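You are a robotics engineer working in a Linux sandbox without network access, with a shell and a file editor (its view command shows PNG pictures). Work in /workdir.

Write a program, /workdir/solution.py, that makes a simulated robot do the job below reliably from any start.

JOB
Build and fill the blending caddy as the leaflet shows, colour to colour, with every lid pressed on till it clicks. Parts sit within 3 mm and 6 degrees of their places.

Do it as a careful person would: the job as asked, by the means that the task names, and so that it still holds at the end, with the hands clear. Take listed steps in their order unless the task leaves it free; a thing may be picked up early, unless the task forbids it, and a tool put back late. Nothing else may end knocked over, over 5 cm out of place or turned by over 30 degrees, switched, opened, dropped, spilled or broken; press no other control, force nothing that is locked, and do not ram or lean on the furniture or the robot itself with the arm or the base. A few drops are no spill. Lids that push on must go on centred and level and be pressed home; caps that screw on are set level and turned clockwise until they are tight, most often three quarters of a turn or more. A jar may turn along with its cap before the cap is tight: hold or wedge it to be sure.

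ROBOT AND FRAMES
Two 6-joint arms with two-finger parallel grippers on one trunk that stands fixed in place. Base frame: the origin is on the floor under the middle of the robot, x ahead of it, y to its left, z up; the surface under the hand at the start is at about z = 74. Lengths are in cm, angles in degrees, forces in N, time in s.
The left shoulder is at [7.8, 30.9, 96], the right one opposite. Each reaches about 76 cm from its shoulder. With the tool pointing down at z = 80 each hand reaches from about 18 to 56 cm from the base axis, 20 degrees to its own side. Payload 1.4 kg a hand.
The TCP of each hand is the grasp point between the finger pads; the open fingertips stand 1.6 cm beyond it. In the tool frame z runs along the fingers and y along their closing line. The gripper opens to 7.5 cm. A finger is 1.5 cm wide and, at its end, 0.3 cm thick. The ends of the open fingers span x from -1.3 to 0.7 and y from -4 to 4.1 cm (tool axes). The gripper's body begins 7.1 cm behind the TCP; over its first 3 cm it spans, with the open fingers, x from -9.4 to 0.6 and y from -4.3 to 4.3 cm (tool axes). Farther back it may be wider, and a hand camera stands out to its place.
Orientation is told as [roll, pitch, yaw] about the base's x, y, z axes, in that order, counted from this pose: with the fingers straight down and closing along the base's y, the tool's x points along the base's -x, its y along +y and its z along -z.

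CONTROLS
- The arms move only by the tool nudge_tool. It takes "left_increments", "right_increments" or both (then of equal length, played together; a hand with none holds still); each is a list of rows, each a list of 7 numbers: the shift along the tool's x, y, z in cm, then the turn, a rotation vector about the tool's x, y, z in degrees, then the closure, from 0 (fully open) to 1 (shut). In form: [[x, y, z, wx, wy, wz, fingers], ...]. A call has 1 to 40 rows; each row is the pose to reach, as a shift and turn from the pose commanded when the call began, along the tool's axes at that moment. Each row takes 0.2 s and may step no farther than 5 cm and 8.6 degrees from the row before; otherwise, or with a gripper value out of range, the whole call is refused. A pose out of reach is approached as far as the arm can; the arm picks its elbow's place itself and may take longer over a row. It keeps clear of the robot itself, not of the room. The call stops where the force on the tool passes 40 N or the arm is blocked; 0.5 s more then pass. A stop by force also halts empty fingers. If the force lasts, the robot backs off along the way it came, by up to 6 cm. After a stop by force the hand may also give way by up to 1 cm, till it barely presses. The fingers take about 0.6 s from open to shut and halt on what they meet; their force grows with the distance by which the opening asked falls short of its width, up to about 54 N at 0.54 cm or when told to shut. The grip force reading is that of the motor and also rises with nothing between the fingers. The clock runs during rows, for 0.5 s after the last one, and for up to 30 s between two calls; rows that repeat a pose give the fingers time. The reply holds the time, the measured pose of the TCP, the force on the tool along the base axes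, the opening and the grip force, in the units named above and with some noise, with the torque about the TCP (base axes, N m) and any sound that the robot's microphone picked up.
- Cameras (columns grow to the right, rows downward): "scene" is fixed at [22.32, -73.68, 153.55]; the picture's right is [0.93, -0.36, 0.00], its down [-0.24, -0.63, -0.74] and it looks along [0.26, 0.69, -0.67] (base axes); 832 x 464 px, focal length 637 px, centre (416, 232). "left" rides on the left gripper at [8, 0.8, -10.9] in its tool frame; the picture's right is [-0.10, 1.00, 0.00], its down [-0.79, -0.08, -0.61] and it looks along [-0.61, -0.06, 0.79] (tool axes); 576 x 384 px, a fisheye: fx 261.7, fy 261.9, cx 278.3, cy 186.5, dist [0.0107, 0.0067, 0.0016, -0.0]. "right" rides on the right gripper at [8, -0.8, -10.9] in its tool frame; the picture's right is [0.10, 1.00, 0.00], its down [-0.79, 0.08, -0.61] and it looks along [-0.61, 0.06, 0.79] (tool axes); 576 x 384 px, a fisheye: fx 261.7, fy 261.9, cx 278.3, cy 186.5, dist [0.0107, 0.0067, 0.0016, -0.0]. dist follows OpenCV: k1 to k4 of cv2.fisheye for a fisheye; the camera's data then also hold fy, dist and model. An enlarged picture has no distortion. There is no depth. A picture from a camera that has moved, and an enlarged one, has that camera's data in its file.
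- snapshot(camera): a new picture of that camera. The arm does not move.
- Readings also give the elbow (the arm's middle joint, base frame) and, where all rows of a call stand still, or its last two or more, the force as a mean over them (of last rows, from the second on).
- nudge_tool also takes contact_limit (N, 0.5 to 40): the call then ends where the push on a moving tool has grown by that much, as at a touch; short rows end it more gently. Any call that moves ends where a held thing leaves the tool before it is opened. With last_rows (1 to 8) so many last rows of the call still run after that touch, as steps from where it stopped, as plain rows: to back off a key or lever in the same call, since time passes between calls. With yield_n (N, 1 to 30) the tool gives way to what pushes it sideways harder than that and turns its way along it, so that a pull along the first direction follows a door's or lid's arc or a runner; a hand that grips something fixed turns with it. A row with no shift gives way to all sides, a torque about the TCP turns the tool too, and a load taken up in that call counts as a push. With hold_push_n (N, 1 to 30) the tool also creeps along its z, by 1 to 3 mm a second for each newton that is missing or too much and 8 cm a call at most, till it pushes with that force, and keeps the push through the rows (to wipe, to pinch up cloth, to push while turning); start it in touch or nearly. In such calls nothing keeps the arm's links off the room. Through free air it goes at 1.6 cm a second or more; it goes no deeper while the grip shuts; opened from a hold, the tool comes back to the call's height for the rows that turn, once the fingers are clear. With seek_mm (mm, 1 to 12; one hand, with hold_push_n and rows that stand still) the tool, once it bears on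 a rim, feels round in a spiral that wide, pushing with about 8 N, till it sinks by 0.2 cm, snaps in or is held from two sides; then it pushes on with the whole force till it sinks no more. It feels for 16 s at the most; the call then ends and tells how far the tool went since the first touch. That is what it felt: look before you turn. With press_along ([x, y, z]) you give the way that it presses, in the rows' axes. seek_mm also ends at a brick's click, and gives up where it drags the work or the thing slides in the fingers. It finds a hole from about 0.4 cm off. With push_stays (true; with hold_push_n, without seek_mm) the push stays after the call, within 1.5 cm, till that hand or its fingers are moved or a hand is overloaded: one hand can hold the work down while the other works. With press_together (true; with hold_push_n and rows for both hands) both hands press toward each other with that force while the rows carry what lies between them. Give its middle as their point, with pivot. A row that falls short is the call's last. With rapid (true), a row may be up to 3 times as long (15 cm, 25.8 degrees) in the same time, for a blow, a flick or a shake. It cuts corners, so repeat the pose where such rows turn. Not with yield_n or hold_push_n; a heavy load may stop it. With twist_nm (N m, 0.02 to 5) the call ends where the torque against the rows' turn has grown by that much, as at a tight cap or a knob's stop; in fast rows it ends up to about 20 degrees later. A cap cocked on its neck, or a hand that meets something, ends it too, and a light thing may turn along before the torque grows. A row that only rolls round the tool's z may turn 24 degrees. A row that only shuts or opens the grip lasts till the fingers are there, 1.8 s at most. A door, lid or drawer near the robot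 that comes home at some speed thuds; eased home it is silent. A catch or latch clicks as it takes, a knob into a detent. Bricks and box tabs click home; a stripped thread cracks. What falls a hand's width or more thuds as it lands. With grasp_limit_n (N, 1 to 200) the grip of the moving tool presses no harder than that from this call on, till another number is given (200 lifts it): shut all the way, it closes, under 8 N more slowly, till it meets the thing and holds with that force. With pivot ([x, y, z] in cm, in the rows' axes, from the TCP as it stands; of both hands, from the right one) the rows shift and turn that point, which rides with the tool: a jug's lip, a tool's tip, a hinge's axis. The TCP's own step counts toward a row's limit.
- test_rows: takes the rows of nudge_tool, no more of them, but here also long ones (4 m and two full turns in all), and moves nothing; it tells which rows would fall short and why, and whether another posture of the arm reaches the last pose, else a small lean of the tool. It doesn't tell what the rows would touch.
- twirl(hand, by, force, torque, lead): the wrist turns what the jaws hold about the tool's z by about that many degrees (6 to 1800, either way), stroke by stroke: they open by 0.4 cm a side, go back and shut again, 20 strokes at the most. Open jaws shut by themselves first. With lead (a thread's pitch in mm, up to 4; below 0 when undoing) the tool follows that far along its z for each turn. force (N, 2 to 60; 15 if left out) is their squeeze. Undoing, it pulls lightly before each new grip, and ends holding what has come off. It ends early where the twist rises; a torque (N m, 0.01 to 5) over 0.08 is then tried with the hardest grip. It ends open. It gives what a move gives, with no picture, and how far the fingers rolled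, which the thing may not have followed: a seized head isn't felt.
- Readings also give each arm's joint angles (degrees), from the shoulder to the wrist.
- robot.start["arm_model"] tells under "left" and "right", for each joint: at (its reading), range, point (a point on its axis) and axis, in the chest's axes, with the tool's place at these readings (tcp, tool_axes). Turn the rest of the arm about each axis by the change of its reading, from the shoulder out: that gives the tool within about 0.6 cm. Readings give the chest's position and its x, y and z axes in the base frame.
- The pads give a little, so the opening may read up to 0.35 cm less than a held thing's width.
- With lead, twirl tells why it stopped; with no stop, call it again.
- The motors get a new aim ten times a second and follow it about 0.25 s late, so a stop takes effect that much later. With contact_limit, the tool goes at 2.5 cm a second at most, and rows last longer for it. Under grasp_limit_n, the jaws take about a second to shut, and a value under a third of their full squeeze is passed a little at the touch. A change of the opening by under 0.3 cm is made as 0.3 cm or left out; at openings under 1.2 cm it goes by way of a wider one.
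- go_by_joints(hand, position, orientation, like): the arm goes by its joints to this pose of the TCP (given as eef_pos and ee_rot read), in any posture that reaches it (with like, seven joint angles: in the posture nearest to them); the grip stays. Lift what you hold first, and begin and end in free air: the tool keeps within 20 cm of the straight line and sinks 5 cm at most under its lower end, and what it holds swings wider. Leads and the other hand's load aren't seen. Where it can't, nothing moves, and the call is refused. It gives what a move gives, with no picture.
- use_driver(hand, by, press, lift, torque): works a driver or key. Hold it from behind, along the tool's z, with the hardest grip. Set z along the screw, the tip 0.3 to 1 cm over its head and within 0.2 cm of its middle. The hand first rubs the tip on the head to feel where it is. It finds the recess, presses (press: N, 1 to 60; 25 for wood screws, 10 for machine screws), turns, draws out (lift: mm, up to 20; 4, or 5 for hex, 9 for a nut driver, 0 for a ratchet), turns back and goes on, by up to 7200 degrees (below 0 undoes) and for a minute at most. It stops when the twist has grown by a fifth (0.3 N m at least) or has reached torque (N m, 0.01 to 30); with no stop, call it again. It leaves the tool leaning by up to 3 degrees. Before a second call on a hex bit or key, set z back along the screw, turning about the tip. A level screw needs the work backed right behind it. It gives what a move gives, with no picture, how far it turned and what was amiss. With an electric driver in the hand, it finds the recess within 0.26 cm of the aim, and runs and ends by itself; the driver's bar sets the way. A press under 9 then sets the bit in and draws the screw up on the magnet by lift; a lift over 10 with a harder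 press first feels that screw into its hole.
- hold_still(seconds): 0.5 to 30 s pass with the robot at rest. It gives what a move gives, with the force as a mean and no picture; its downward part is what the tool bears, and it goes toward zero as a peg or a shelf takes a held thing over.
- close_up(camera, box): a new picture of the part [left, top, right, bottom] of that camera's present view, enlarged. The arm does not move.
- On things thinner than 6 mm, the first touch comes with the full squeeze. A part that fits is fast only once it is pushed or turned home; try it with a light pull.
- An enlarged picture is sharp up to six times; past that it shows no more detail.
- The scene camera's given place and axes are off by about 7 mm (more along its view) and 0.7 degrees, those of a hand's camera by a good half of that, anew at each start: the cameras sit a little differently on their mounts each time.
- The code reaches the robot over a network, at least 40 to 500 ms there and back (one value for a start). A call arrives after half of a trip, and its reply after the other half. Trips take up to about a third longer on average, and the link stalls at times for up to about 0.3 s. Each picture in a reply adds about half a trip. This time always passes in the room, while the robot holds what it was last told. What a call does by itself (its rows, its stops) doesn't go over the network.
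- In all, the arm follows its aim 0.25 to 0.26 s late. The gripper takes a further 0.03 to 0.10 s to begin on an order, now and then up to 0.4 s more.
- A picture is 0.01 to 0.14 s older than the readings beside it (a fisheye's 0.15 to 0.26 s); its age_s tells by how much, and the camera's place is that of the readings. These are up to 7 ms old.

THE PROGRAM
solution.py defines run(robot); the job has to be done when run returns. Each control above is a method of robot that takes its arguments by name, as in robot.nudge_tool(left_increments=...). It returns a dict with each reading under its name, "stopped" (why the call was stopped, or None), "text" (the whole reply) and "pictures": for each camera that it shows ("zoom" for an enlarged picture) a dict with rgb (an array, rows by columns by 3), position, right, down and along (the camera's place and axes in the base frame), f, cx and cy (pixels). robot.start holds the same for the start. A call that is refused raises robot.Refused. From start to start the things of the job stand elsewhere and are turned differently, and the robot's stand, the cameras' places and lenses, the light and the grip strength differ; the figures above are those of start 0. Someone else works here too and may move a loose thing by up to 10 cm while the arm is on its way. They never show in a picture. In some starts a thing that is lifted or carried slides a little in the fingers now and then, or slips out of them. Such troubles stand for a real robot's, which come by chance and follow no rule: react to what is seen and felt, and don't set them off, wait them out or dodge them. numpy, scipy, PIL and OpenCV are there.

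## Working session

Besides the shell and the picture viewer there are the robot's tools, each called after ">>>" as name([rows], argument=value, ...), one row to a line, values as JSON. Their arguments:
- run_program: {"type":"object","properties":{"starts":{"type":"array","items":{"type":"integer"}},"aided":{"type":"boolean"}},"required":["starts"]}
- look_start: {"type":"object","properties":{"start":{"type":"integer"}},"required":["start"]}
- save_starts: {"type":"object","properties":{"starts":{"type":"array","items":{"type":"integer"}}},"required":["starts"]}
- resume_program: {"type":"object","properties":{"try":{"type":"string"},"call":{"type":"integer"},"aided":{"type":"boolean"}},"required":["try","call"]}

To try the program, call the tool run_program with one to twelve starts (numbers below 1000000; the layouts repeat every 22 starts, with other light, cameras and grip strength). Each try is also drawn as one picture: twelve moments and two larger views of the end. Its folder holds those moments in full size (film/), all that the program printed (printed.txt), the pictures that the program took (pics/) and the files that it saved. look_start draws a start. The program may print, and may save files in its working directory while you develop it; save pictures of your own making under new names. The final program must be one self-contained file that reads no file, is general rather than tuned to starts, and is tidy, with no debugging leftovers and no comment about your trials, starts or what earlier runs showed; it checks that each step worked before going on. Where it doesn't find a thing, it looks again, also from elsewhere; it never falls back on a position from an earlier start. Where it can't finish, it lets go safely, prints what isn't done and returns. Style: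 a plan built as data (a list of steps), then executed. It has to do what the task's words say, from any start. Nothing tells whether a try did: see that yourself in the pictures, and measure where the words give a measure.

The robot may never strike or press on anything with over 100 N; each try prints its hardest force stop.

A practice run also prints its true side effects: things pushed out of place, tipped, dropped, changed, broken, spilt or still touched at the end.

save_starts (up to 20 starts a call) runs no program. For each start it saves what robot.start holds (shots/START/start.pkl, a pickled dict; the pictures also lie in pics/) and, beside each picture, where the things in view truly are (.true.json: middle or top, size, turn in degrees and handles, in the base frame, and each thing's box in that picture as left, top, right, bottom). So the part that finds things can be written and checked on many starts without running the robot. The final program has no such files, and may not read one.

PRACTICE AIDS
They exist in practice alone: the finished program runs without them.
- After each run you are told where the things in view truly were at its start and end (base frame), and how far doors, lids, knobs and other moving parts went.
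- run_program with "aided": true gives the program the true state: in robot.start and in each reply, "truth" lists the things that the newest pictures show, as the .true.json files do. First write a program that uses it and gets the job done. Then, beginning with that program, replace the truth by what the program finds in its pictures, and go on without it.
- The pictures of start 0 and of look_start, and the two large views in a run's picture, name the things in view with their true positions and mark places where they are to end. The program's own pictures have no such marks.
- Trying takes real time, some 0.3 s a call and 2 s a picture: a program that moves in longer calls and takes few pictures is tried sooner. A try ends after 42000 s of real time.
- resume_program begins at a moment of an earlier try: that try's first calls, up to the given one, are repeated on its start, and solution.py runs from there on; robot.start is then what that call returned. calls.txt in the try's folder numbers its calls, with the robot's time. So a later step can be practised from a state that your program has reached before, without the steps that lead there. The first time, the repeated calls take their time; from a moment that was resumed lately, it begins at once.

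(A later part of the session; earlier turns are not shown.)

```bash
cd /workdir; ls; ls src dev runs; wc -l src/*; cat dev/mk.sh; cat src/00_head.py src/10_geometry.py src/20_shapes.py
```

```text
dev
pics
runs
shots
solution.py
src
start0
dev:
a.txt
a1.py
arm0.py
arm1.py
b.txt
c1.pkl
c1.py
c2.py
c3.py
cal5.pkl
d1.py
d2.py
ed.py
exp1.py
exp2.py
exp3.py
exp4.py
exp5.py
f1.py
f2.py
f3.py
f4.py
f5.py
f6.py
g1.py
g2.py
g3.py
hook.py
k1.py
k2.py
k3.py
k4.py
kin.py
lay.py
leaf.py
leaflet.png
lib.py
mk.sh
mont.py
mont0.png
mont1.png
mont2.png
mont3.png
rect.py
s1.py
s3.py
t.png
t2.png
tile.py
top.py
v0.py
vs.py

runs:
002_start0
003_start15
004_start8
005_start0
006_start5
007_start5
008_start5
009_start5
010_start5
011_start0
012_start1
012_start10
012_start11
012_start12
012_start13
012_start2
012_start3
012_start4
012_start6
012_start7
012_start8
012_start9
013_start4
014_start4
015_start4
016_start4
017_start1
017_start6
017_start9

src:
00_head.py
10_geometry.py
20_shapes.py
30_vision.py
40_chain.py
45_hand.py
50_arm.py
55_parts.py
60_scene.py
70_planner.py
80_builder.py
90_plan.py
   27 src/00_head.py
  124 src/10_geometry.py
  140 src/20_shapes.py
  236 src/30_vision.py
   46 src/40_chain.py
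   46 src/45_hand.py
  135 src/50_arm.py
  117 src/55_parts.py
  152 src/60_scene.py
  150 src/70_planner.py
  297 src/80_builder.py
   28 src/90_plan.py
 1498 total
#!/bin/bash
# mk.sh [extra python line(s)]
cd /workdir; cat src/*.py dev/hook.py > solution.py; echo "$1" >> solution.py; python -c "
import ast;ast.parse(open('solution.py').read())" && python -m pyflakes solution.py 2>/dev/null | grep -v "redefinition\|imported but"; true
"""Builds and fills the blending caddy.

Every part is located by fitting its outline to enlarged hand-camera pictures,
carried to its place, lined up with it by eye and then eased home.
Lengths are in cm, angles in radians unless they pass through rad() or deg().
"""
import functools
import itertools
import math
from dataclasses import dataclass, field

import cv2
import numpy as np
from scipy.optimize import least_squares
from scipy.spatial import ConvexHull
from scipy.spatial.transform import Rotation

rad, deg, norm = np.radians, np.degrees, np.linalg.norm
X, Y, Z = np.eye(3)
TABLE = 74.0
COLOURS = ("pink", "orange", "yellow", "teal", "purple")


class Trouble(Exception):
    """A step did not go as it should."""


# ---------------------------------------------------------------- geometry

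def rot(vector):
    return cv2.Rodrigues(np.asarray(vector, float))[0]


def rotvec(R):
    return Rotation.from_matrix(R).as_rotvec()


def pose(R=None, p=(0, 0, 0)):
    T = np.eye(4)
    T[:3, 3] = p
    if R is not None:
        T[:3, :3] = R
    return T


def shift(p):
    return pose(None, p)


def flat(x, y, z, yaw):
    return pose(rot(Z * yaw), (x, y, z))


def inv(T):
    return pose(T[:3, :3].T, -T[:3, :3].T @ T[:3, 3])


def apply(T, points):
    return np.asarray(points, float) @ T[:3, :3].T + T[:3, 3]


def unit(v):
    return v / np.maximum(norm(v, axis=-1, keepdims=True), 1e-12)


def wrap(angle):
    return (angle + math.pi) % (2 * math.pi) - math.pi


def yaw_of(T):
    return math.atan2(T[1, 0] - T[0, 1], T[0, 0] + T[1, 1])


def tilt_of(T):
    return math.acos(np.clip(T[2, 2], -1, 1))


def moved(T, step):
    """T shifted by step[:3] and turned about its own origin by step[3:], in outer axes."""
    return pose(rot(step[3:]) @ T[:3, :3], T[:3, 3] + step[:3])


def between(A, B):
    """The step that moved() needs to take A to B."""
    return np.r_[B[:3, 3] - A[:3, 3], rotvec(B[:3, :3] @ A[:3, :3].T)]


def turned(T, turn, about):
    R = rot(turn)
    return pose(R, about - R @ about) @ T


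def spread(across, height, tilt, yaw):
    """Standard deviations of a pose, as the columns of a matrix; the two angles are given in degrees."""
    return np.diag([across, across, height, rad(tilt), rad(tilt), rad(yaw)])


def raised(T, height):
    return shift(Z * height) @ T


def levelled(T, height):
    return flat(T[0, 3], T[1, 3], height, yaw_of(T))


def hull(points):
    """A convex solid as rows (normal, offset) with normal . x + offset <= 0 inside."""
    return np.unique(np.round(ConvexHull(points).equations, 6), axis=0)


def corners(size, centre=(0, 0, 0)):
    return np.array(list(itertools.product((-0.5, 0.5), repeat=3))) * size + centre


def skin(vertices, spacing):
    """Points on the edges between the vertices of a small convex body."""
    points = [vertices]
    for a, b in itertools.combinations(vertices, 2):
        points.append(np.linspace(a, b, int(norm(b - a) / spacing) + 2)[1:-1])
    return np.vstack(points)


def placed(solids, T):
    return [np.c_[s[:, :3] @ T[:3, :3].T, s[:, 3] - s[:, :3] @ T[:3, :3].T @ T[:3, 3]] for s in solids]


def outside(points, solid):
    """How far each point lies outside the solid (below zero: inside)."""
    return (solid[:, :3] @ points.T + solid[:, 3:]).max(0)


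def clearance(points, solids):
    planes, firsts = np.vstack(solids), np.cumsum([0] + [len(solid) for solid in solids[:-1]])
    return float(np.maximum.reduceat(planes[:, :3] @ points.T + planes[:, 3:], firsts).min())


def hidden(eye, points, solids, grow):
    """Which points lie behind one of the solids, each grown by a margin."""
    rays = points - eye
    end = 1 - max(0.05, 3 * grow) / norm(rays, axis=1)
    result = np.zeros(len(points), bool)
    for solid in solids:
        slope = rays @ solid[:, :3].T
        slope[np.abs(slope) < 1e-9] = 1e-9
        t = (grow - solid[:, :3] @ eye - solid[:, 3]) / slope
        enter = np.maximum(np.where(slope < 0, t, -1e9).max(1), 0)
        leave = np.where(slope > 0, t, 1e9).min(1)
        result |= (enter < leave) & (enter < end)
    return result


# ---------------------------------------------------------------- shapes

STUFFS = COLOURS + ("wood", "mat", "dark", "light", "any")
CORNER, PAINT, ROUND = range(3)


class Shape:
    """A rigid thing as edge samples to find in pictures and convex solids that hide and block."""

    def __init__(self, spacing=0.2):
        self.spacing = spacing
        self.rows = []
        self.solids = []
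        self.vertices = []
        self.tints = []

    def add(self, point, along, a, b, kind, stuff, radius=0.0, weight=1.0):
        """CORNER: faces a and b meet. PAINT: the stuff on face a ends towards b. ROUND: a flank."""
        self.rows.append([*point, *along, *a, *b, kind, STUFFS.index(stuff), radius, weight])

    def line(self, start, end, *rest, **options):
        start, end = np.asarray(start, float), np.asarray(end, float)
        count = max(2, int(norm(end - start) / self.spacing + 0.3))
        for t in (np.arange(count) + 1) / (count + 1):
            self.add(start + t * (end - start), unit(end - start), *rest, **options)

    def solid(self, points):
        self.solids.append(hull(points))
        self.vertices.append(np.asarray(points, float))

    def sides(self, centre, size):
        """(start, end, outward) of the four sides of a level rectangle."""
        for out, along in ((X, Y), (-X, Y), (Y, X), (-Y, X)):
            half = np.r_[size[:2], 0] / 2
            middle = np.asarray(centre, float) + out * half
            yield middle - along * half, middle + along * half, out

    def patch(self, centre, size, stuff, face=Z, weight=1.0):
        for start, end, out in self.sides(centre, size):
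            self.line(start, end, face, out, PAINT, stuff, weight=weight)

    def seam(self, centre, size, stuff, weight=1.0):
        """The line where the walls of a block end on what lies under it."""
        for start, end, out in self.sides(centre, size):
            self.line(start, end, out, -Z, PAINT, stuff, weight=weight)

    def block(self, centre, size, stuff, radius=0.0, foot=True, weight=1.0):
        centre, core = np.asarray(centre, float), np.asarray(size, float) - 2 * radius
        options = dict(radius=radius, weight=weight)
        for face in (Z, -Z) if foot else (Z,):
            for start, end, out in self.sides(centre + face * core / 2, core):
                self.line(start, end, face, out, CORNER, stuff, **options)
        for a, b in itertools.product((X, -X), (Y, -Y)):
            post = centre + (a + b) * core / 2
            self.line(post - Z * core / 2, post + Z * core / 2, a, b, CORNER, stuff, **options)
        self.solid(corners(core + 1.0 * radius, centre))

    def around(self, centre, radius):
        """(point, tangent, outward) round a level circle."""
        count = 4 * int(1.6 * radius / self.spacing + 1.3)
        for angle in np.arange(count) * 2 * math.pi / count:
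            out = np.array([math.cos(angle), math.sin(angle), 0])
            yield centre + radius * out, np.cross(Z, out), out

    def disc(self, centre, radius, stuff, face=Z, sign=1):
        for point, along, out in self.around(np.asarray(centre, float), radius):
            self.add(point, along, face, sign * out, PAINT, stuff)

    def flank(self, low, high, stuff):
        """Both outlines of an upright cone between two (height, radius) pairs."""
        count = max(2, int((high[0] - low[0]) / self.spacing + 0.3))
        slope = (high[1] - low[1]) / (high[0] - low[0])
        for t in (np.arange(count) + 0.5) / count:
            height, radius = np.add(low, t * np.subtract(high, low))
            for along in (Z, -Z):
                self.add(Z * height, along, Z * slope, Z, ROUND, stuff, radius=radius)

    def drum(self, low, high, radius, stuff):
        for height, face in ((low, -Z), (high, Z)):
            for point, along, out in self.around(Z * height, radius):
                self.add(point, along, face, out, CORNER, stuff)
        self.flank((low, radius), (high, radius), stuff)
        self.column(low, high, radius)

    def column(self, low, high, radius):
        ring = [rot(Z * k * math.pi / 8) @ X * radius for k in range(16)]
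        self.solid([p + Z * height for p in ring for height in (low, high)])

    def done(self, stuff=None):
        """The stuff, if any, is that of the first solid, by which the thing is searched for."""
        self.tints += [(stuff, self.vertices[0])] if stuff else []
        self.rows = np.array(self.rows).reshape(-1, 16)
        self.points = np.vstack([skin(v, max(1.0, np.ptp(v) / 15)) if len(v) == 8 else v for v in self.vertices]
                                or [self.rows[:, :3]])
        return self

    def outline(self, eye):
        """The edges as seen from eye: point, tangent, outward, stuff, weight, crease, facing."""
        P, D, A, B = (self.rows[:, k:k + 3] for k in (0, 3, 6, 9))
        kind, stuff, radius, weight = self.rows[:, 12:].T
        sight = unit(eye - P)
        a, b = (A * sight).sum(1), (B * sight).sum(1)
        side = unit(np.cross(D, sight))
        corner, paint, curved = kind == CORNER, kind == PAINT, kind == ROUND
        crease = corner & (a > 0) & (b > 0)
        side *= np.where(corner & ((side * (A + B)).sum(1) < 0), -1, 1)[:, None]
        out = np.where(paint[:, None], B, side)
        bulge = np.where(crease[:, None], unit(A + B), side)
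        # The outline of a cone lies a little round its flank when it is seen aslant.
        lean = np.where(curved, np.clip(a / np.maximum(np.sqrt(1 - np.minimum(b * b, 1)), 1e-3), -2, 2), 0)
        toward = unit(sight - b[:, None] * B)
        bulge = bulge * np.sqrt(np.maximum(1 - lean ** 2, 0))[:, None] + toward * lean[:, None]
        D = np.where(curved[:, None], unit(Z + A[:, 2:] * bulge), D)
        facing = np.select([paint, curved], [a > 0.15, np.abs(lean) < 0.8], np.maximum(a, b) > 0)
        facing &= ~(crease & ((np.minimum(a, b) < 0.2) | (radius > 0)))
        weight = weight * np.where(crease, 0.3, 1)
        return P + radius[:, None] * bulge, D, out, stuff.astype(int), weight, crease, facing


def joined(pairs):
    """One shape made of several, each given with its pose."""
    whole = Shape()
    whole.rows = np.vstack([np.c_[apply(T, shape.rows[:, :3]), (shape.rows[:, 3:12].reshape(-1, 3) @ T[:3, :3].T)
                                  .reshape(-1, 9), shape.rows[:, 12:]] for shape, T in pairs])
    whole.points = np.vstack([apply(T, shape.points) for shape, T in pairs])
    whole.solids = [solid for shape, T in pairs for solid in placed(shape.solids, T)]
    return whole


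def box(size, centre=(0, 0, 0)):
    shape = Shape()
    shape.solid(corners(size, centre))
    return shape.done()


def room(fixed, moving, T):
    """The clearance between one shape and another that is at the pose T."""
    return min(clearance(apply(T, moving.points), fixed.solids), clearance(apply(inv(T), fixed.points), moving.solids))
```

```bash
cd /workdir; cat src/30_vision.py src/40_chain.py src/45_hand.py
```

```text
# ---------------------------------------------------------------- pictures

# Hue in degrees, its tolerance, and the range of saturation of each coloured stuff.
TINTS = {"pink": (334, 16, 0.36, 1.1), "orange": (24, 9, 0.68, 1.1), "yellow": (49, 9, 0.66, 1.1),
         "teal": (184, 12, 0.40, 1.1), "purple": (268, 20, 0.36, 1.1), "wood": (33, 11, 0.28, 0.74),
         "mat": (158, 16, 0.10, 0.46)}


def likeness(hsv, stuff, pale=1.0):
    """From 0 to 1: how much these colours look like the stuff, paled by glare or not."""
    hue, tolerance, least, most = TINTS[stuff]
    least = least * np.minimum(pale, np.clip(1.8 - 1.6 * hsv[..., 2], 0.65, 1))
    off = np.abs((hsv[..., 0] - hue + 180) % 360 - 180)
    return (np.clip(2 - off / tolerance, 0, 1) * np.clip((hsv[..., 1] - least) / 0.1 + 0.7, 0, 1)
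            * np.clip((most - hsv[..., 1]) / 0.1 + 0.7, 0, 1) * np.clip(hsv[..., 2] / 0.04 - 1, 0, 1))


def camera_pose(picture):
    u, _, v = np.linalg.svd(np.array([picture["right"], picture["down"], picture["along"]], float).T)
    return pose(u @ v, picture["position"])


def white_of(rgb):
    """The colour of the bare table in a picture that shows much of it."""
    pixels = cv2.blur(rgb.astype(np.float32) / 255, (5, 5))[::4, ::4].reshape(-1, 3)
    white = np.ones(3)
    for limit in (0.3, 0.12, 0.08):
        even = pixels / white
        plain = pixels[np.ptp(even, axis=1) < limit * even.max(1)]
        if len(plain) < 50:
            break
        light = plain.mean(1)
        white = np.median(plain[light >= np.percentile(light, 65)], axis=0)
    return white


class View:
    """An undistorted picture, with the pose of its camera and the solids that ride with the camera."""

    def __init__(self, picture, white):
        self.T, self.eye, self.covers = camera_pose(picture), np.array(picture["position"]), []
        self.f, self.centre = picture["f"], np.array([picture["cx"], picture["cy"]]) - 0.5
        image = picture["rgb"].astype(np.float32) * (0.7 / 255 / white).astype(np.float32)
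        self.image = cv2.GaussianBlur(image, (0, 0), 0.8)
        self.size, self.masks = np.array(image.shape[1::-1]), {}

    def project(self, points):
        p = (np.asarray(points, float) - self.eye) @ self.T[:3, :3]
        return p[..., :2] / np.maximum(p[..., 2:], 1e-2) * self.f + self.centre

    def on_level(self, pixels, height):
        pixels = np.asarray(pixels, float)
        rays = np.concatenate([(pixels - self.centre) / self.f, np.ones_like(pixels[..., :1])], -1)
        rays = rays @ self.T[:3, :3].T
        return self.eye + rays * (height - self.eye[2]) / np.minimum(rays[..., 2:], -1e-3)

    def sample(self, pixels):
        pixels = np.clip(pixels, -9, 9999).astype(np.float32)
        return cv2.remap(self.image, pixels[..., 0], pixels[..., 1], cv2.INTER_LINEAR,
                         borderMode=cv2.BORDER_REPLICATE)

    def colours(self, points):
        """Hue, saturation and value at a grid of points."""
        return cv2.cvtColor(self.sample(self.project(points)), cv2.COLOR_RGB2HSV)

    def shows(self, points, solids=(), margin=4):
        """Which points are in the picture and not behind the hand or one of the solids."""
        points = np.atleast_2d(points)
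        pixels = self.project(points)
        seen = ((pixels > margin) & (pixels < self.size - margin)).all(1)
        index = np.flatnonzero(seen)
        seen[index] = ~hidden(self.eye, points[index], [*self.covers, *solids], 0.04)
        return seen

    def mask(self, stuff):
        """For each pixel, how much it looks like the stuff."""
        if stuff not in self.masks:
            hsv = cv2.cvtColor(cv2.GaussianBlur(self.image, (0, 0), 0.8), cv2.COLOR_RGB2HSV)
            self.masks[stuff] = np.pad(likeness(hsv, stuff)[1:-1, 1:-1], 1).astype(np.float32)
        return self.masks[stuff]

    def lookup(self, mask, points):
        u, v = np.moveaxis(np.clip(self.project(points) + 0.5, 0, self.size - 1).astype(int), -1, 0)
        return mask[v, u]


@dataclass
class Fit:
    """A fitted pose, the share of its visible edges that were found, and their number."""
    T: np.ndarray
    share: float = 0.0
    count: float = 0.0
    information: np.ndarray = field(default_factory=lambda: np.zeros((6, 6)))

    @property
    def merit(self):
        """The share, made smaller where it rests on few edges."""
        return self.share * self.count / (self.count + 25 * self.share + 1e-9)

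    def good(self, share=0.6, count=25):
        return self.share >= share and self.count >= count


def edge_table(view, pixels, normals, stuffs, creases, reach):
    """Along each normal: where the edges are and how much each looks like the one expected."""
    steps = np.arange(-reach - 3, reach + 4)
    line = pixels[:, None] + steps[None, :, None] * normals[:, None]
    across = normals[:, None, ::-1] * (2, -2)
    profile = (view.sample(line - across) + view.sample(line) + view.sample(line + across)) / 3
    slope = norm(profile[:, 4:-2] - profile[:, 2:-4], axis=2)
    before = norm(profile[:, 3:-3] - profile[:, 1:-5], axis=2)
    after = norm(profile[:, 5:-1] - profile[:, 3:-3], axis=2)
    peak = (slope > before) & (slope >= after)
    place = steps[3:-3] + np.where(peak, 0.5 * (before - after) / np.minimum(before - 2 * slope + after, -1e-9), 0)
    strength = np.clip((slope / (profile[:, 3:-3].mean(2) + 0.15) - 0.035) / 0.12, 0, 1) * peak
    hsv = cv2.cvtColor(cv2.blur(profile, (3, 1)), cv2.COLOR_RGB2HSV)
    for index in np.unique(stuffs):
        rows, stuff = stuffs == index, STUFFS[index]
        inner, outer = hsv[rows, :-6], hsv[rows, 6:]
        if stuff in TINTS:
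            inner, outer = likeness(inner, stuff, 0.6), likeness(outer, stuff, 0.6)
            strength[rows] *= np.where(creases[rows, None], inner * outer, inner * (1 - 0.5 * outer))
        elif stuff == "dark":
            strength[rows] *= inner[..., 2] < outer[..., 2]
        elif stuff == "light":
            strength[rows] *= (inner[..., 1] < outer[..., 1] - 0.12)
    return place, strength


def visible_edges(view, shape, T, solids):
    eye = apply(inv(T), view.eye)
    P, D, out, stuffs, weights, creases, seen = shape.outline(eye)
    index = np.flatnonzero(seen)
    index = index[~hidden(eye, P[index], shape.solids, -0.01)]
    index = index[view.shows(apply(T, P[index]), solids)]
    points = apply(T, P[index])
    pixels = view.project(points)
    tangents = unit(view.project(points + 0.01 * D[index] @ T[:3, :3].T) - pixels)
    normals = tangents[:, ::-1] * (1, -1)
    outward = view.project(points + 0.01 * out[index] @ T[:3, :3].T) - pixels
    normals *= np.where((normals * outward).sum(1) < 0, -1, 1)[:, None]
    return index, points, pixels, normals, stuffs[index], weights[index], creases[index]


def edge_jacobian(view, points, normals, origin):
    """How far each edge moves along its normal, in pixels, per step of the pose."""
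    p = (points - view.eye) @ view.T[:3, :3]
    g = np.c_[normals, -(normals * p[:, :2]).sum(1) / p[:, 2]] * view.f / p[:, 2:] @ view.T[:3, :3].T
    return np.c_[g, np.cross(points - origin, g)]


def best_step(J, weights, strength, centre, size, blur):
    """The step, in standard deviations, that puts most edges on edges, by a narrowing random search."""
    reach = strength.shape[1] // 2
    table = np.zeros_like(strength, np.float32)
    for offset in range(-int(2 * blur), int(2 * blur) + 1):
        np.maximum(table, np.roll(strength, offset, 1) * math.exp(-0.5 * (offset / blur) ** 2), out=table)
    table[:, [0, -1]] = 0
    table *= weights[:, None]
    rows, random = np.arange(len(J)), np.random.default_rng(len(J))
    steps = random.normal(size=(1500, 6)) * np.linspace(0, 1.2 * size, 1500)[:, None]
    for _ in range(5):
        score = table[rows, np.clip(np.rint(steps @ J.T).astype(int) + reach, 0, 2 * reach)].sum(1)
        score = score / weights.sum() - 0.003 * (((steps - centre) / size) ** 2).sum(1)
        best = steps[np.argsort(-score)[:24]]
        parents = best[np.minimum(random.integers(24, size=300), random.integers(24, size=300))]
        mixed = best[random.integers(24, size=300)] - best[random.integers(24, size=300)]
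        steps = np.vstack([best, parents + 0.5 * mixed + 0.06 * size * random.normal(size=(300, 6))])
    return best[0]


def fit(view, shape, guess, sigma, solids=(), search=True):
    """The pose near the guess at which the shape's edges lie on those of the picture."""
    T, result = guess, Fit(guess)
    for stage in range(0 if search else 2, 5):
        index, points, pixels, normals, stuffs, weights, creases = visible_edges(view, shape, T, solids)
        if len(index) < 10:
            return Fit(guess)
        plain = edge_jacobian(view, points, normals, T[:3, 3])
        J, centre = plain @ sigma, np.linalg.solve(sigma, between(T, guess))
        wander = np.median(norm(J, axis=1))
        reach = int(np.clip(wander * (3, 1.2, 0, 0, 0)[stage], (8, 8, 7, 4, 4)[stage], 90))
        place, strength = edge_table(view, pixels, normals, stuffs, creases, reach)
        step, rows = np.zeros(6), np.arange(len(J))
        scale = (np.clip(wander / 5, 1.5, 5), np.clip(wander / 10, 1.2, 3), 1.5, 0.8, 0.6)[stage]
        if stage < 2:
            few = slice(None, None, 1 + len(J) // 220)
            step = best_step(J[few], weights[few], strength[few], centre, (1, 0.4)[stage], scale)
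        for _ in range(5):
            miss = place - (J @ step)[:, None]
            pick = (strength * np.exp(-miss ** 2 / (8 * scale ** 2))).argmax(1)
            miss, found = miss[rows, pick], strength[rows, pick]
            trust = weights * found / (1 + (miss / scale) ** 2) ** 2 / (2 * scale) ** 2
            step = step + np.linalg.solve((J.T * trust) @ J + np.eye(6), J.T @ (trust * miss) + centre - step)
        T = moved(T, sigma @ step)
        hits = weights * np.minimum(2.5 * found, 1) * (np.abs(miss) < max(1.3, view.f / 600))
        result = Fit(T, hits.sum() / weights.sum(), hits.sum(), (plain.T * trust) @ plain)
        result.debug = (index, pixels + normals * place[rows, pick][:, None], normals, trust, hits / weights)
    return result


def marks_of(shape, rest):
    """For each tint of a resting shape: points that should show it, and points beside it that should not."""
    random, marks = np.random.default_rng(0), []
    for stuff, vertices in shape.tints:
        vertices = apply(rest, vertices)
        points = random.uniform(vertices.min(0) - (1, 1, 0), vertices.max(0) + (1, 1, 0), (1500, 3))
        rim = cv2.convexHull(vertices[:, :2].astype(np.float32))
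        away = np.array([-cv2.pointPolygonTest(rim, (x, y), True) for x, y, _ in points])
        count = 40 // len(shape.tints)
        inner = points[(away < -0.1) & (outside(points, hull(vertices)) < 0)]
        marks.append((stuff, inner[:count], points[(away > 0.3) & (away < 0.9)][:count]))
    return marks


def candidates(view, shape, rest, spots, count, solids=()):
    """The likeliest poses of a shape that lies as in rest, turned any way, on one of the spots."""
    marks = marks_of(shape, rest)
    anchor = marks[0][1].mean(0)
    cells = np.c_[spots[:, :2], np.full(len(spots), anchor[2])]
    cells = cells[view.lookup(cv2.dilate(view.mask(marks[0][0]), np.ones((5, 5))), cells) > 0.6]
    cells = cells[view.shows(cells, solids)]
    yaws = rad(np.arange(0, 360, 5) if np.ptp(shape.points[:, 0]) > 10 else np.arange(0, 180, 15))
    scores = np.zeros((len(cells), len(yaws)))
    for (k, yaw), (stuff, inner, outer) in itertools.product(enumerate(yaws), marks):
        for points, sign in ((inner, 1), (outer, -1)):
            shown = view.lookup(view.mask(stuff), cells[:, None] + (points - anchor) @ rot(Z * yaw).T)
            scores[:, k] += sign * shown.mean(1) / len(marks)
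    found = []
    while len(found) < count and scores.size and scores.max() > 0.2:
        cell, k = np.unravel_index(scores.argmax(), scores.shape)
        found.append(pose(rot(Z * yaws[k]), cells[cell]) @ shift(-anchor) @ rest)
        scores[norm(cells - cells[cell], axis=1) < 2.2] = 0
    return found


# ---------------------------------------------------------------- kinematics

# Joints: azimuth, shoulder, elbow, wrist pitch, wrist yaw, roll.
SHOULDER, UPPER_ARM, FOREARM, CRANK, WRIST = 2.0, 26.4, 25.225, rad(13.76), 7.4
WRIST_TO_TCP = np.array([4.4, 0, 16.63])
LOWEST, HIGHEST = rad([-140, -88, 2, -88, -88, -118]), rad([140, 118, 175, 88, 88, 118])
DOWN = np.diag([-1.0, 1.0, -1.0])


def chain(root, q):
    """The tool's pose, and a point on and the direction of each joint's axis."""
    out = np.array([math.cos(q[0]), math.sin(q[0]), 0])
    across = np.array([-out[1], out[0], 0])
    pitch = q[1] + q[2] + q[3]
    points = [root, root + SHOULDER * out]
    for length, angle in ((UPPER_ARM, q[1]), (FOREARM, q[1] + q[2] - CRANK), (WRIST, pitch)):
        points.append(points[-1] + length * (math.sin(angle) * out + math.cos(angle) * Z))
    wrist = rot(Z * q[0]) @ rot(Y * pitch)
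    R = wrist @ rot(X * q[4]) @ rot(Z * q[5])
    axes = [Z, across, across, across, wrist[:, 0], R[:, 2]]
    return pose(R, points[-1] + R @ WRIST_TO_TCP), np.array(points + points[-1:]), np.array(axes)


def jacobian(root, q):
    T, points, axes = chain(root, q)
    return np.vstack([np.cross(axes, T[:3, 3] - points).T, axes.T])


def solve(root, T):
    """The joints for a pose of the tool; out of reach, the elbow comes out straight."""
    x, y, z = T[:3, 3] - T[:3, :3] @ WRIST_TO_TCP - root
    azimuth = math.atan2(y, x)
    M = rot(-Z * azimuth) @ T[:3, :3]
    pitch = math.atan2(M[0, 2], M[2, 2]) % (2 * math.pi)
    r, z = math.hypot(x, y) - SHOULDER - WRIST * math.sin(pitch), z - WRIST * math.cos(pitch)
    bend = math.acos(max(-1, min(1, (r * r + z * z - UPPER_ARM ** 2 - FOREARM ** 2) / (2 * UPPER_ARM * FOREARM))))
    shoulder = math.atan2(r, z) - math.atan2(FOREARM * math.sin(bend), UPPER_ARM + FOREARM * math.cos(bend))
    return np.array([azimuth, shoulder, bend + CRANK, pitch - shoulder - bend - CRANK,
                     -math.asin(max(-1, min(1, M[1, 2]))), math.atan2(M[1, 0], M[1, 1])])


def slack(q):
    """How far the joints stay from their stops, and the elbow from being straight."""
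    return min((q - LOWEST).min(), (HIGHEST - q).min(), (q[2] - CRANK) / 4)


# ---------------------------------------------------------------- the hand

OPEN = 7.5
# Cuts through a finger: z, back x, front x, thickness.
FINGER = ((1.6, -0.55, 0.65, 0.25), (-1.2, -3.1, 0.65, 0.72), (-3.4, -5.0, 0.65, 1.6), (-5.3, -9.4, 0.65, 2.35),
          (-6.9, -9.4, 0.65, 2.35))
FINGERTIP = np.array([(-0.55, 0, 1.6), (0.65, 0, 1.6)])
# Where the robot keeps its hands from going: its stand and the mounts of its shoulders.
TRUNK = [hull(corners((35, 120, 60), (0, 0, 57)))] + [hull(corners((40, 14, 24), (0, y, 90))) for y in (-31, 31)]


@functools.lru_cache(256)
def hand_shape(gap):
    """The hand in the tool's frame. Its solids leave out the camera, whose view they block."""
    cuts = [np.array([(x, gap / 2 + y, z) for x in (back, front) for y in (0, thick)])
            for z, back, front, thick in FINGER]
    pieces = [np.vstack(pair) * (1, side, 1) for pair in zip(cuts, cuts[1:]) for side in (1, -1)]
    pieces += [corners((10.2, 8.8, 3), (-4.4, 0, -7.9)), corners((7.6, 5.8, 12), (-5.4, 0, -15))]
    shape = Shape()
    for piece in pieces:
        shape.solid(piece)
    shape.done()
    camera = [corners((3.2, 4.6, 3.2), (8.5, 0, -11.8)), corners((8, 1, 1), (3, 0, -12))]
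    points = [skin(piece, 0.7 if k < 2 else 2.5) for k, piece in enumerate(pieces + camera)]
    shape.points = np.unique(np.vstack(points).round(2), axis=0)
    return shape


def fingers_shape(gap):
    """The outline of the fingers as the hand's own camera sees it."""
    shape, face = Shape(0.15), unit(X - Z)
    edges = (((0.70, 2.06, -4.5), (0.66, 0.80, -1.4), Y), ((0.62, 0.70, -0.8), (0.65, 0.27, 1.45), Y),
             ((-0.52, -0.025, 1.4), (-3.75, 0.12, -2.5), -Y), ((0.6, 0.02, 1.44), (0.6, 0.18, 1.44), Z))
    for mirror in np.array([(1, 1, 1), (1, -1, 1)]):
        for start, end, out in edges:
            shape.line((start + Y * gap / 2) * mirror, (end + Y * gap / 2) * mirror, face, out * mirror,
                       PAINT, "dark", weight=4 if out is Z else 1)
    return shape.done()


def pinch(tips, yaw, pitch, bite):
    """The tool's pose with the fingertips reaching down to a point and gripping the stretch above it."""
    T = pose(rot(Z * yaw) @ rot(Y * pitch) @ DOWN, tips) @ shift((-0.05, 0, bite / 2 - 1.6))
    return raised(T, tips[2] - apply(T, FINGERTIP)[:, 2].min())
```

```bash
cd /workdir; cat src/50_arm.py src/55_parts.py
```

```text
# ---------------------------------------------------------------- the arms

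REST = rad([35, 0, 100, 70, 0, 0])
STIFFNESS = np.array([400, 400, 450, 27, 27, 27])  # N m per radian


class Arm:
    """One arm with its camera. Poses are true ones: the readings corrected by what the camera has seen."""

    def __init__(self, robot, side):
        self.robot, self.side = robot, side
        self.sign = 1 if side == "left" else -1
        self.root = np.add(robot.start["arm_model"][side]["point"][0], robot.start["chest position"])
        self.root[2] += robot.start["arm_model"][side]["point"][1][2] - robot.start["arm_model"][side]["point"][0][2]
        self.lens = robot.start["pictures"][side]
        self.offsets, self.mount, self.white = np.zeros(6), np.eye(4), None
        self.closure, self.heard = 0.0, ""
        self.read(robot.start)
        self.camera = inv(self.as_read) @ camera_pose(self.lens)
        self.aim = self.q.copy()

    def read(self, reply):
        self.reply = reply
        angles = reply[self.side + "_ee_rot"]
        self.as_read = pose(Rotation.from_euler("xyz", angles, degrees=True).as_matrix() @ DOWN,
                            reply[self.side + "_eef_pos"])
        self.q = solve(self.root, self.as_read)
        self.gap = reply[self.side + "_finger_gap"]
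        self.force = np.array(reply.get(self.side + "_mean force", reply[self.side + "_wrist_force"]))
        self.torque = np.array(reply[self.side + "_wrist_torque"])

    def pose_at(self, q):
        return chain(self.root, q + self.offsets)[0]

    @property
    def T(self):
        return self.pose_at(self.q)

    def joints(self, T):
        return solve(self.root, T) - self.offsets

    def posture(self, q):
        """A posture that is told for the left arm, mirrored for the right one."""
        return q * (self.sign, 1, 1, 1, self.sign, self.sign)

    def play(self, path, **options):
        """Sends joint aims, one for each row."""
        for first in range(0, len(path), 40):
            back = inv(chain(self.root, self.aim)[0])
            steps = [back @ chain(self.root, q)[0] for q in path[first:first + 40]]
            rows = [[*map(float, np.r_[S[:3, 3], deg(rotvec(S[:3, :3])), self.closure])] for S in steps]
            try:
                reply = self.robot.nudge_tool(**{self.side + "_increments": rows}, **options)
            except self.robot.Refused as refusal:
                raise Trouble(f"a move was refused: {refusal}") from None
            self.read(reply)
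            self.heard += "".join(line for line in reply["text"].splitlines() if line.startswith("heard"))
            self.aim = np.array(path[first:first + 40][-1])
            if reply["stopped"] or "out of reach" in reply["text"]:
                self.aim = self.q.copy()
                raise Trouble(reply["stopped"] or "a pose is out of reach")

    def ramp(self, start, end, pace):
        """Rows from one posture to another, eased at both ends; pace is the longest step in cm."""
        poses = [chain(self.root, q)[0] for q in np.linspace(start, end, 9)]
        steps = np.array([between(a, b) for a, b in zip(poses, poses[1:])])
        length = 8 * max(norm(steps[:, :3], axis=1).max() / pace, norm(steps[:, 3:], axis=1).max() / rad(7.5))
        speeds = np.minimum(1, 0.4 * (1 + np.minimum(*[np.arange(int(length) + 3)[::k] for k in (1, -1)])))
        return list(start + np.outer(np.cumsum(speeds) / speeds.sum(), end - start))

    def swing(self, postures, pace=3.5, rest=2):
        path = []
        for q in postures:
            path += self.ramp(path[-1] if path else self.aim, q, pace)
        self.play(path + path[-1:] * rest)

    def glide(self, T, pace=0.8, rest=3, lead=1.0, **options):
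        """A straight move, which keeps this much of the lead that the aim has over the joints."""
        start, step, ahead = self.T, between(self.T, T), self.aim - self.q
        count = int(max(norm(step[:3]) / pace, norm(step[3:]) / rad(4), abs(1 - lead) * norm(ahead) / rad(4))) + 1
        path = [self.joints(moved(start, step * t)) + ahead * (1 + (lead - 1) * t)
                for t in np.arange(1, count + 1) / count]
        self.play(path + path[-1:] * rest, **options)

    def settle(self, T, point, tolerance, tries=4):
        """Works off what friction leaves, until a point of the tool is that close to where T has it."""
        for _ in range(tries):
            step = between(self.T @ shift(point), T @ shift(point))
            if norm(step * (1, 1, 0.5, 3, 3, 3)) < tolerance:
                break
            self.play([self.aim + 0.8 * (self.joints(T) - self.q)] * 3)

    def open_to(self, gap):
        self.closure = float(np.clip(1 - gap / OPEN, 0, 1))
        self.play([self.aim] * 4)

    def grip(self, width, squeeze):
        self.closure = 1.0
        self.play([self.aim] * 7, grasp_limit_n=squeeze)
        if not -0.4 < self.gap - width < 0.3:
            raise Trouble(f"the fingers stopped at {self.gap:.1f} cm instead of {width:.1f}")

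    def lead_for(self, force):
        """The lead of the aim over the joints that makes the fingertips exert this force."""
        lever = 1.6 * self.T[:3, 2]
        wrench = np.r_[force, np.cross(lever, force)]
        return jacobian(self.root, self.q).T @ wrench / 100 / STIFFNESS

    def look(self, points):
        """An enlarged picture from the hand's camera that holds these points."""
        rays = unit(apply(inv(self.T @ self.mount @ self.camera), np.atleast_2d(points)))
        pixels = unit(rays[:, :2]) * np.arccos(rays[:, 2:]) * self.lens["f"] + (self.lens["cx"], self.lens["cy"])
        size = np.array(self.lens["rgb"].shape[1::-1])
        low, high = np.clip(pixels.min(0), 0, size), np.clip(pixels.max(0), 0, size)
        half = np.clip((high - low).max() / 2 + 8, 48, 170)
        middle = np.clip((low + high) / 2, half, size - half)
        return self.enlarge(np.r_[middle - half, middle + half])

    def enlarge(self, box):
        reply = self.robot.close_up(camera=self.side, box=[int(round(edge)) for edge in box])
        picture = reply["pictures"]["zoom"]
        if self.white is None:
            self.white = white_of(picture["rgb"])
        view = View(picture, self.white)
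        view.q, view.gap, view.held_at = self.q.copy(), self.gap, inv(self.as_read) @ camera_pose(picture)
        return self.place(view)

    def place(self, view):
        """Puts the view's camera where the present calibration says that it was."""
        tool = self.pose_at(view.q)
        view.T = tool @ self.mount @ view.held_at
        view.eye, view.covers = view.T[:3, 3], placed(hand_shape(round(view.gap, 1)).solids, tool)
        return view


# ---------------------------------------------------------------- the parts

# The base's origin is the middle of its top; that of every other part is the middle of its foot.
MAT, BASE_TOP = TABLE + 0.9, TABLE + 2.0
PITCH, POCKET_ROW, SLOT_ROW, SLOT_X = 4.2, -2.9, 3.3, 11.2
POCKET_DEPTH, SLOT_DEPTH, CUBE_BODY, SHOULDER_HEIGHT, HANDLE = 0.6, 1.3, 1.4, 7.6, 5.2
COLUMNS = {colour: (k - 2) * PITCH for k, colour in enumerate(COLOURS)}


def base_shape():
    shape = Shape(0.3)
    shape.block((0, 0, -1), (25.2, 13, 2), "any", foot=False, weight=0.3)
    for colour in sorted(COLUMNS, key=lambda colour: abs(COLUMNS[colour])):
        label = (COLUMNS[colour], -5.54, 0.03)
        shape.patch((COLUMNS[colour], POCKET_ROW, 0), (3.43, 3.43), "dark")
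        shape.patch(label, (3, 1.2), colour)
        shape.tints.append((colour, corners((3, 1.2, 0.06), label)))
    for x in (-SLOT_X, SLOT_X):
        shape.patch((x, SLOT_ROW, 0), (1.085, 4.485), "dark")
    return shape.done()


def cube_shape(colour):
    shape = Shape(0.14)
    shape.block((0, 0, 0.7), (3.3, 3.3, 1.4), colour, radius=0.16)
    shape.block((0, 0, 1.5), (2.71, 2.71, 0.6), "dark", radius=0.085, foot=False)
    shape.seam((0, 0, 1.4), (2.71, 2.71), "dark")
    shape.block((0, 0, 1.89), (2.39, 2.39, 0.38), colour, radius=0.06, foot=False)
    shape.seam((0, 0, 1.8), (2.39, 2.39), colour)
    return shape.done(colour)


def lid_shape(colour):
    shape = Shape(0.14)
    shape.block((0, 0, 0.55), (3.3, 3.3, 1.1), colour, radius=0.07)
    shape.disc((0, 0, 1.125), 1.054, "light")
    shape.disc((0, 0, 1.125), 0.742, "light", sign=-1)
    return shape.done(colour)


def upright_shape():
    shape = Shape(0.18)
    shape.block((0, 0, 3.8), (0.98, 4.39, 7.6), "wood")
    shape.block((0, 0, 8.2), (0.98, 1.98, 1.2), "wood", foot=False)
    return shape.done("wood")


def rail_shape():
    shape = Shape(0.25)
    shape.block((0, 0, 0.5), (24.8, 4.19, 1.0), "wood")
    for face, z in ((Z, 1), (-Z, 0)):
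        for x in COLUMNS.values():
            shape.disc((x, 0, z), 0.845, "dark", face)
        for x in (-SLOT_X, SLOT_X):
            shape.patch((x, 0, z), (1.15, 2.1), "dark", face)
    return shape.done("wood")


def blender_shape(colour):
    shape = Shape(0.14)
    shape.drum(6.9, 7.5, 1.25, colour)
    shape.drum(HANDLE, 6.9, 1.2, "wood")
    shape.flank((0.8, 0.7), (HANDLE, 0.7), "dark")
    shape.column(0, HANDLE, 0.7)
    return shape.done(colour)


@dataclass(frozen=True)
class Kind:
    """How a sort of part is handled."""
    turns: int      # the number of ways round that it fits
    entry: float    # the height above its place at which it first meets the caddy
    foot: float     # the height of its foot where it is laid out
    pinches: tuple  # for each way to grip it: turn of the jaws, width, height of the fingertips, length gripped
    squeeze: float  # newtons


CUBE = Kind(4, POCKET_DEPTH, MAT, ((0, 3.3, 0.6, 0.8),), 25)
LID = Kind(4, 0.68, MAT, ((0, 3.3, 0.22, 0.9),), 25)
UPRIGHT = Kind(2, SLOT_DEPTH, MAT, ((math.pi / 2, 0.98, 5.4, 2.0), (0, 4.39, 5.4, 2.0)), 35)
RAIL = Kind(2, 1.2, MAT + 0.8, ((0, 4.19, -0.1, 1.2),), 45)
BLENDER = Kind(16, HANDLE, MAT + 1.4, ((0, 2.45, 5.6, 1.8),), 20)


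@dataclass(eq=False)
class Part:
    """A part, its seat in the base's frame, what bears it there, and where it is: loose, in a hand or on the base."""
    name: str
    kind: Kind
    shape: Shape
    seat: np.ndarray
    support: str = ""
    local: np.ndarray = None
    carrier: object = None

    @property
    def T(self):
        return self.local if self.carrier is None else self.carrier.T @ self.local

    def put(self, T, carrier=None):
        self.local, self.carrier = T if carrier is None else inv(carrier.T) @ T, carrier


def kit():
    """The parts that go on the base."""
    rail_height = SHOULDER_HEIGHT - SLOT_DEPTH
    yield Part("rail", RAIL, rail_shape(), shift((0, SLOT_ROW, rail_height)))
    for name, x in (("first upright", -SLOT_X), ("second upright", SLOT_X)):
        yield Part(name, UPRIGHT, upright_shape(), shift((x, SLOT_ROW, -SLOT_DEPTH)))
    for colour, x in COLUMNS.items():
        yield Part(f"{colour} cube", CUBE, cube_shape(colour), shift((x, POCKET_ROW, -POCKET_DEPTH)))
        yield Part(f"{colour} lid", LID, lid_shape(colour), shift((x, POCKET_ROW, CUBE_BODY - POCKET_DEPTH)),
                   f"{colour} cube")
        yield Part(f"{colour} blender", BLENDER, blender_shape(colour), shift((x, SLOT_ROW, rail_height + 1 - HANDLE)),
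                   "rail")
```

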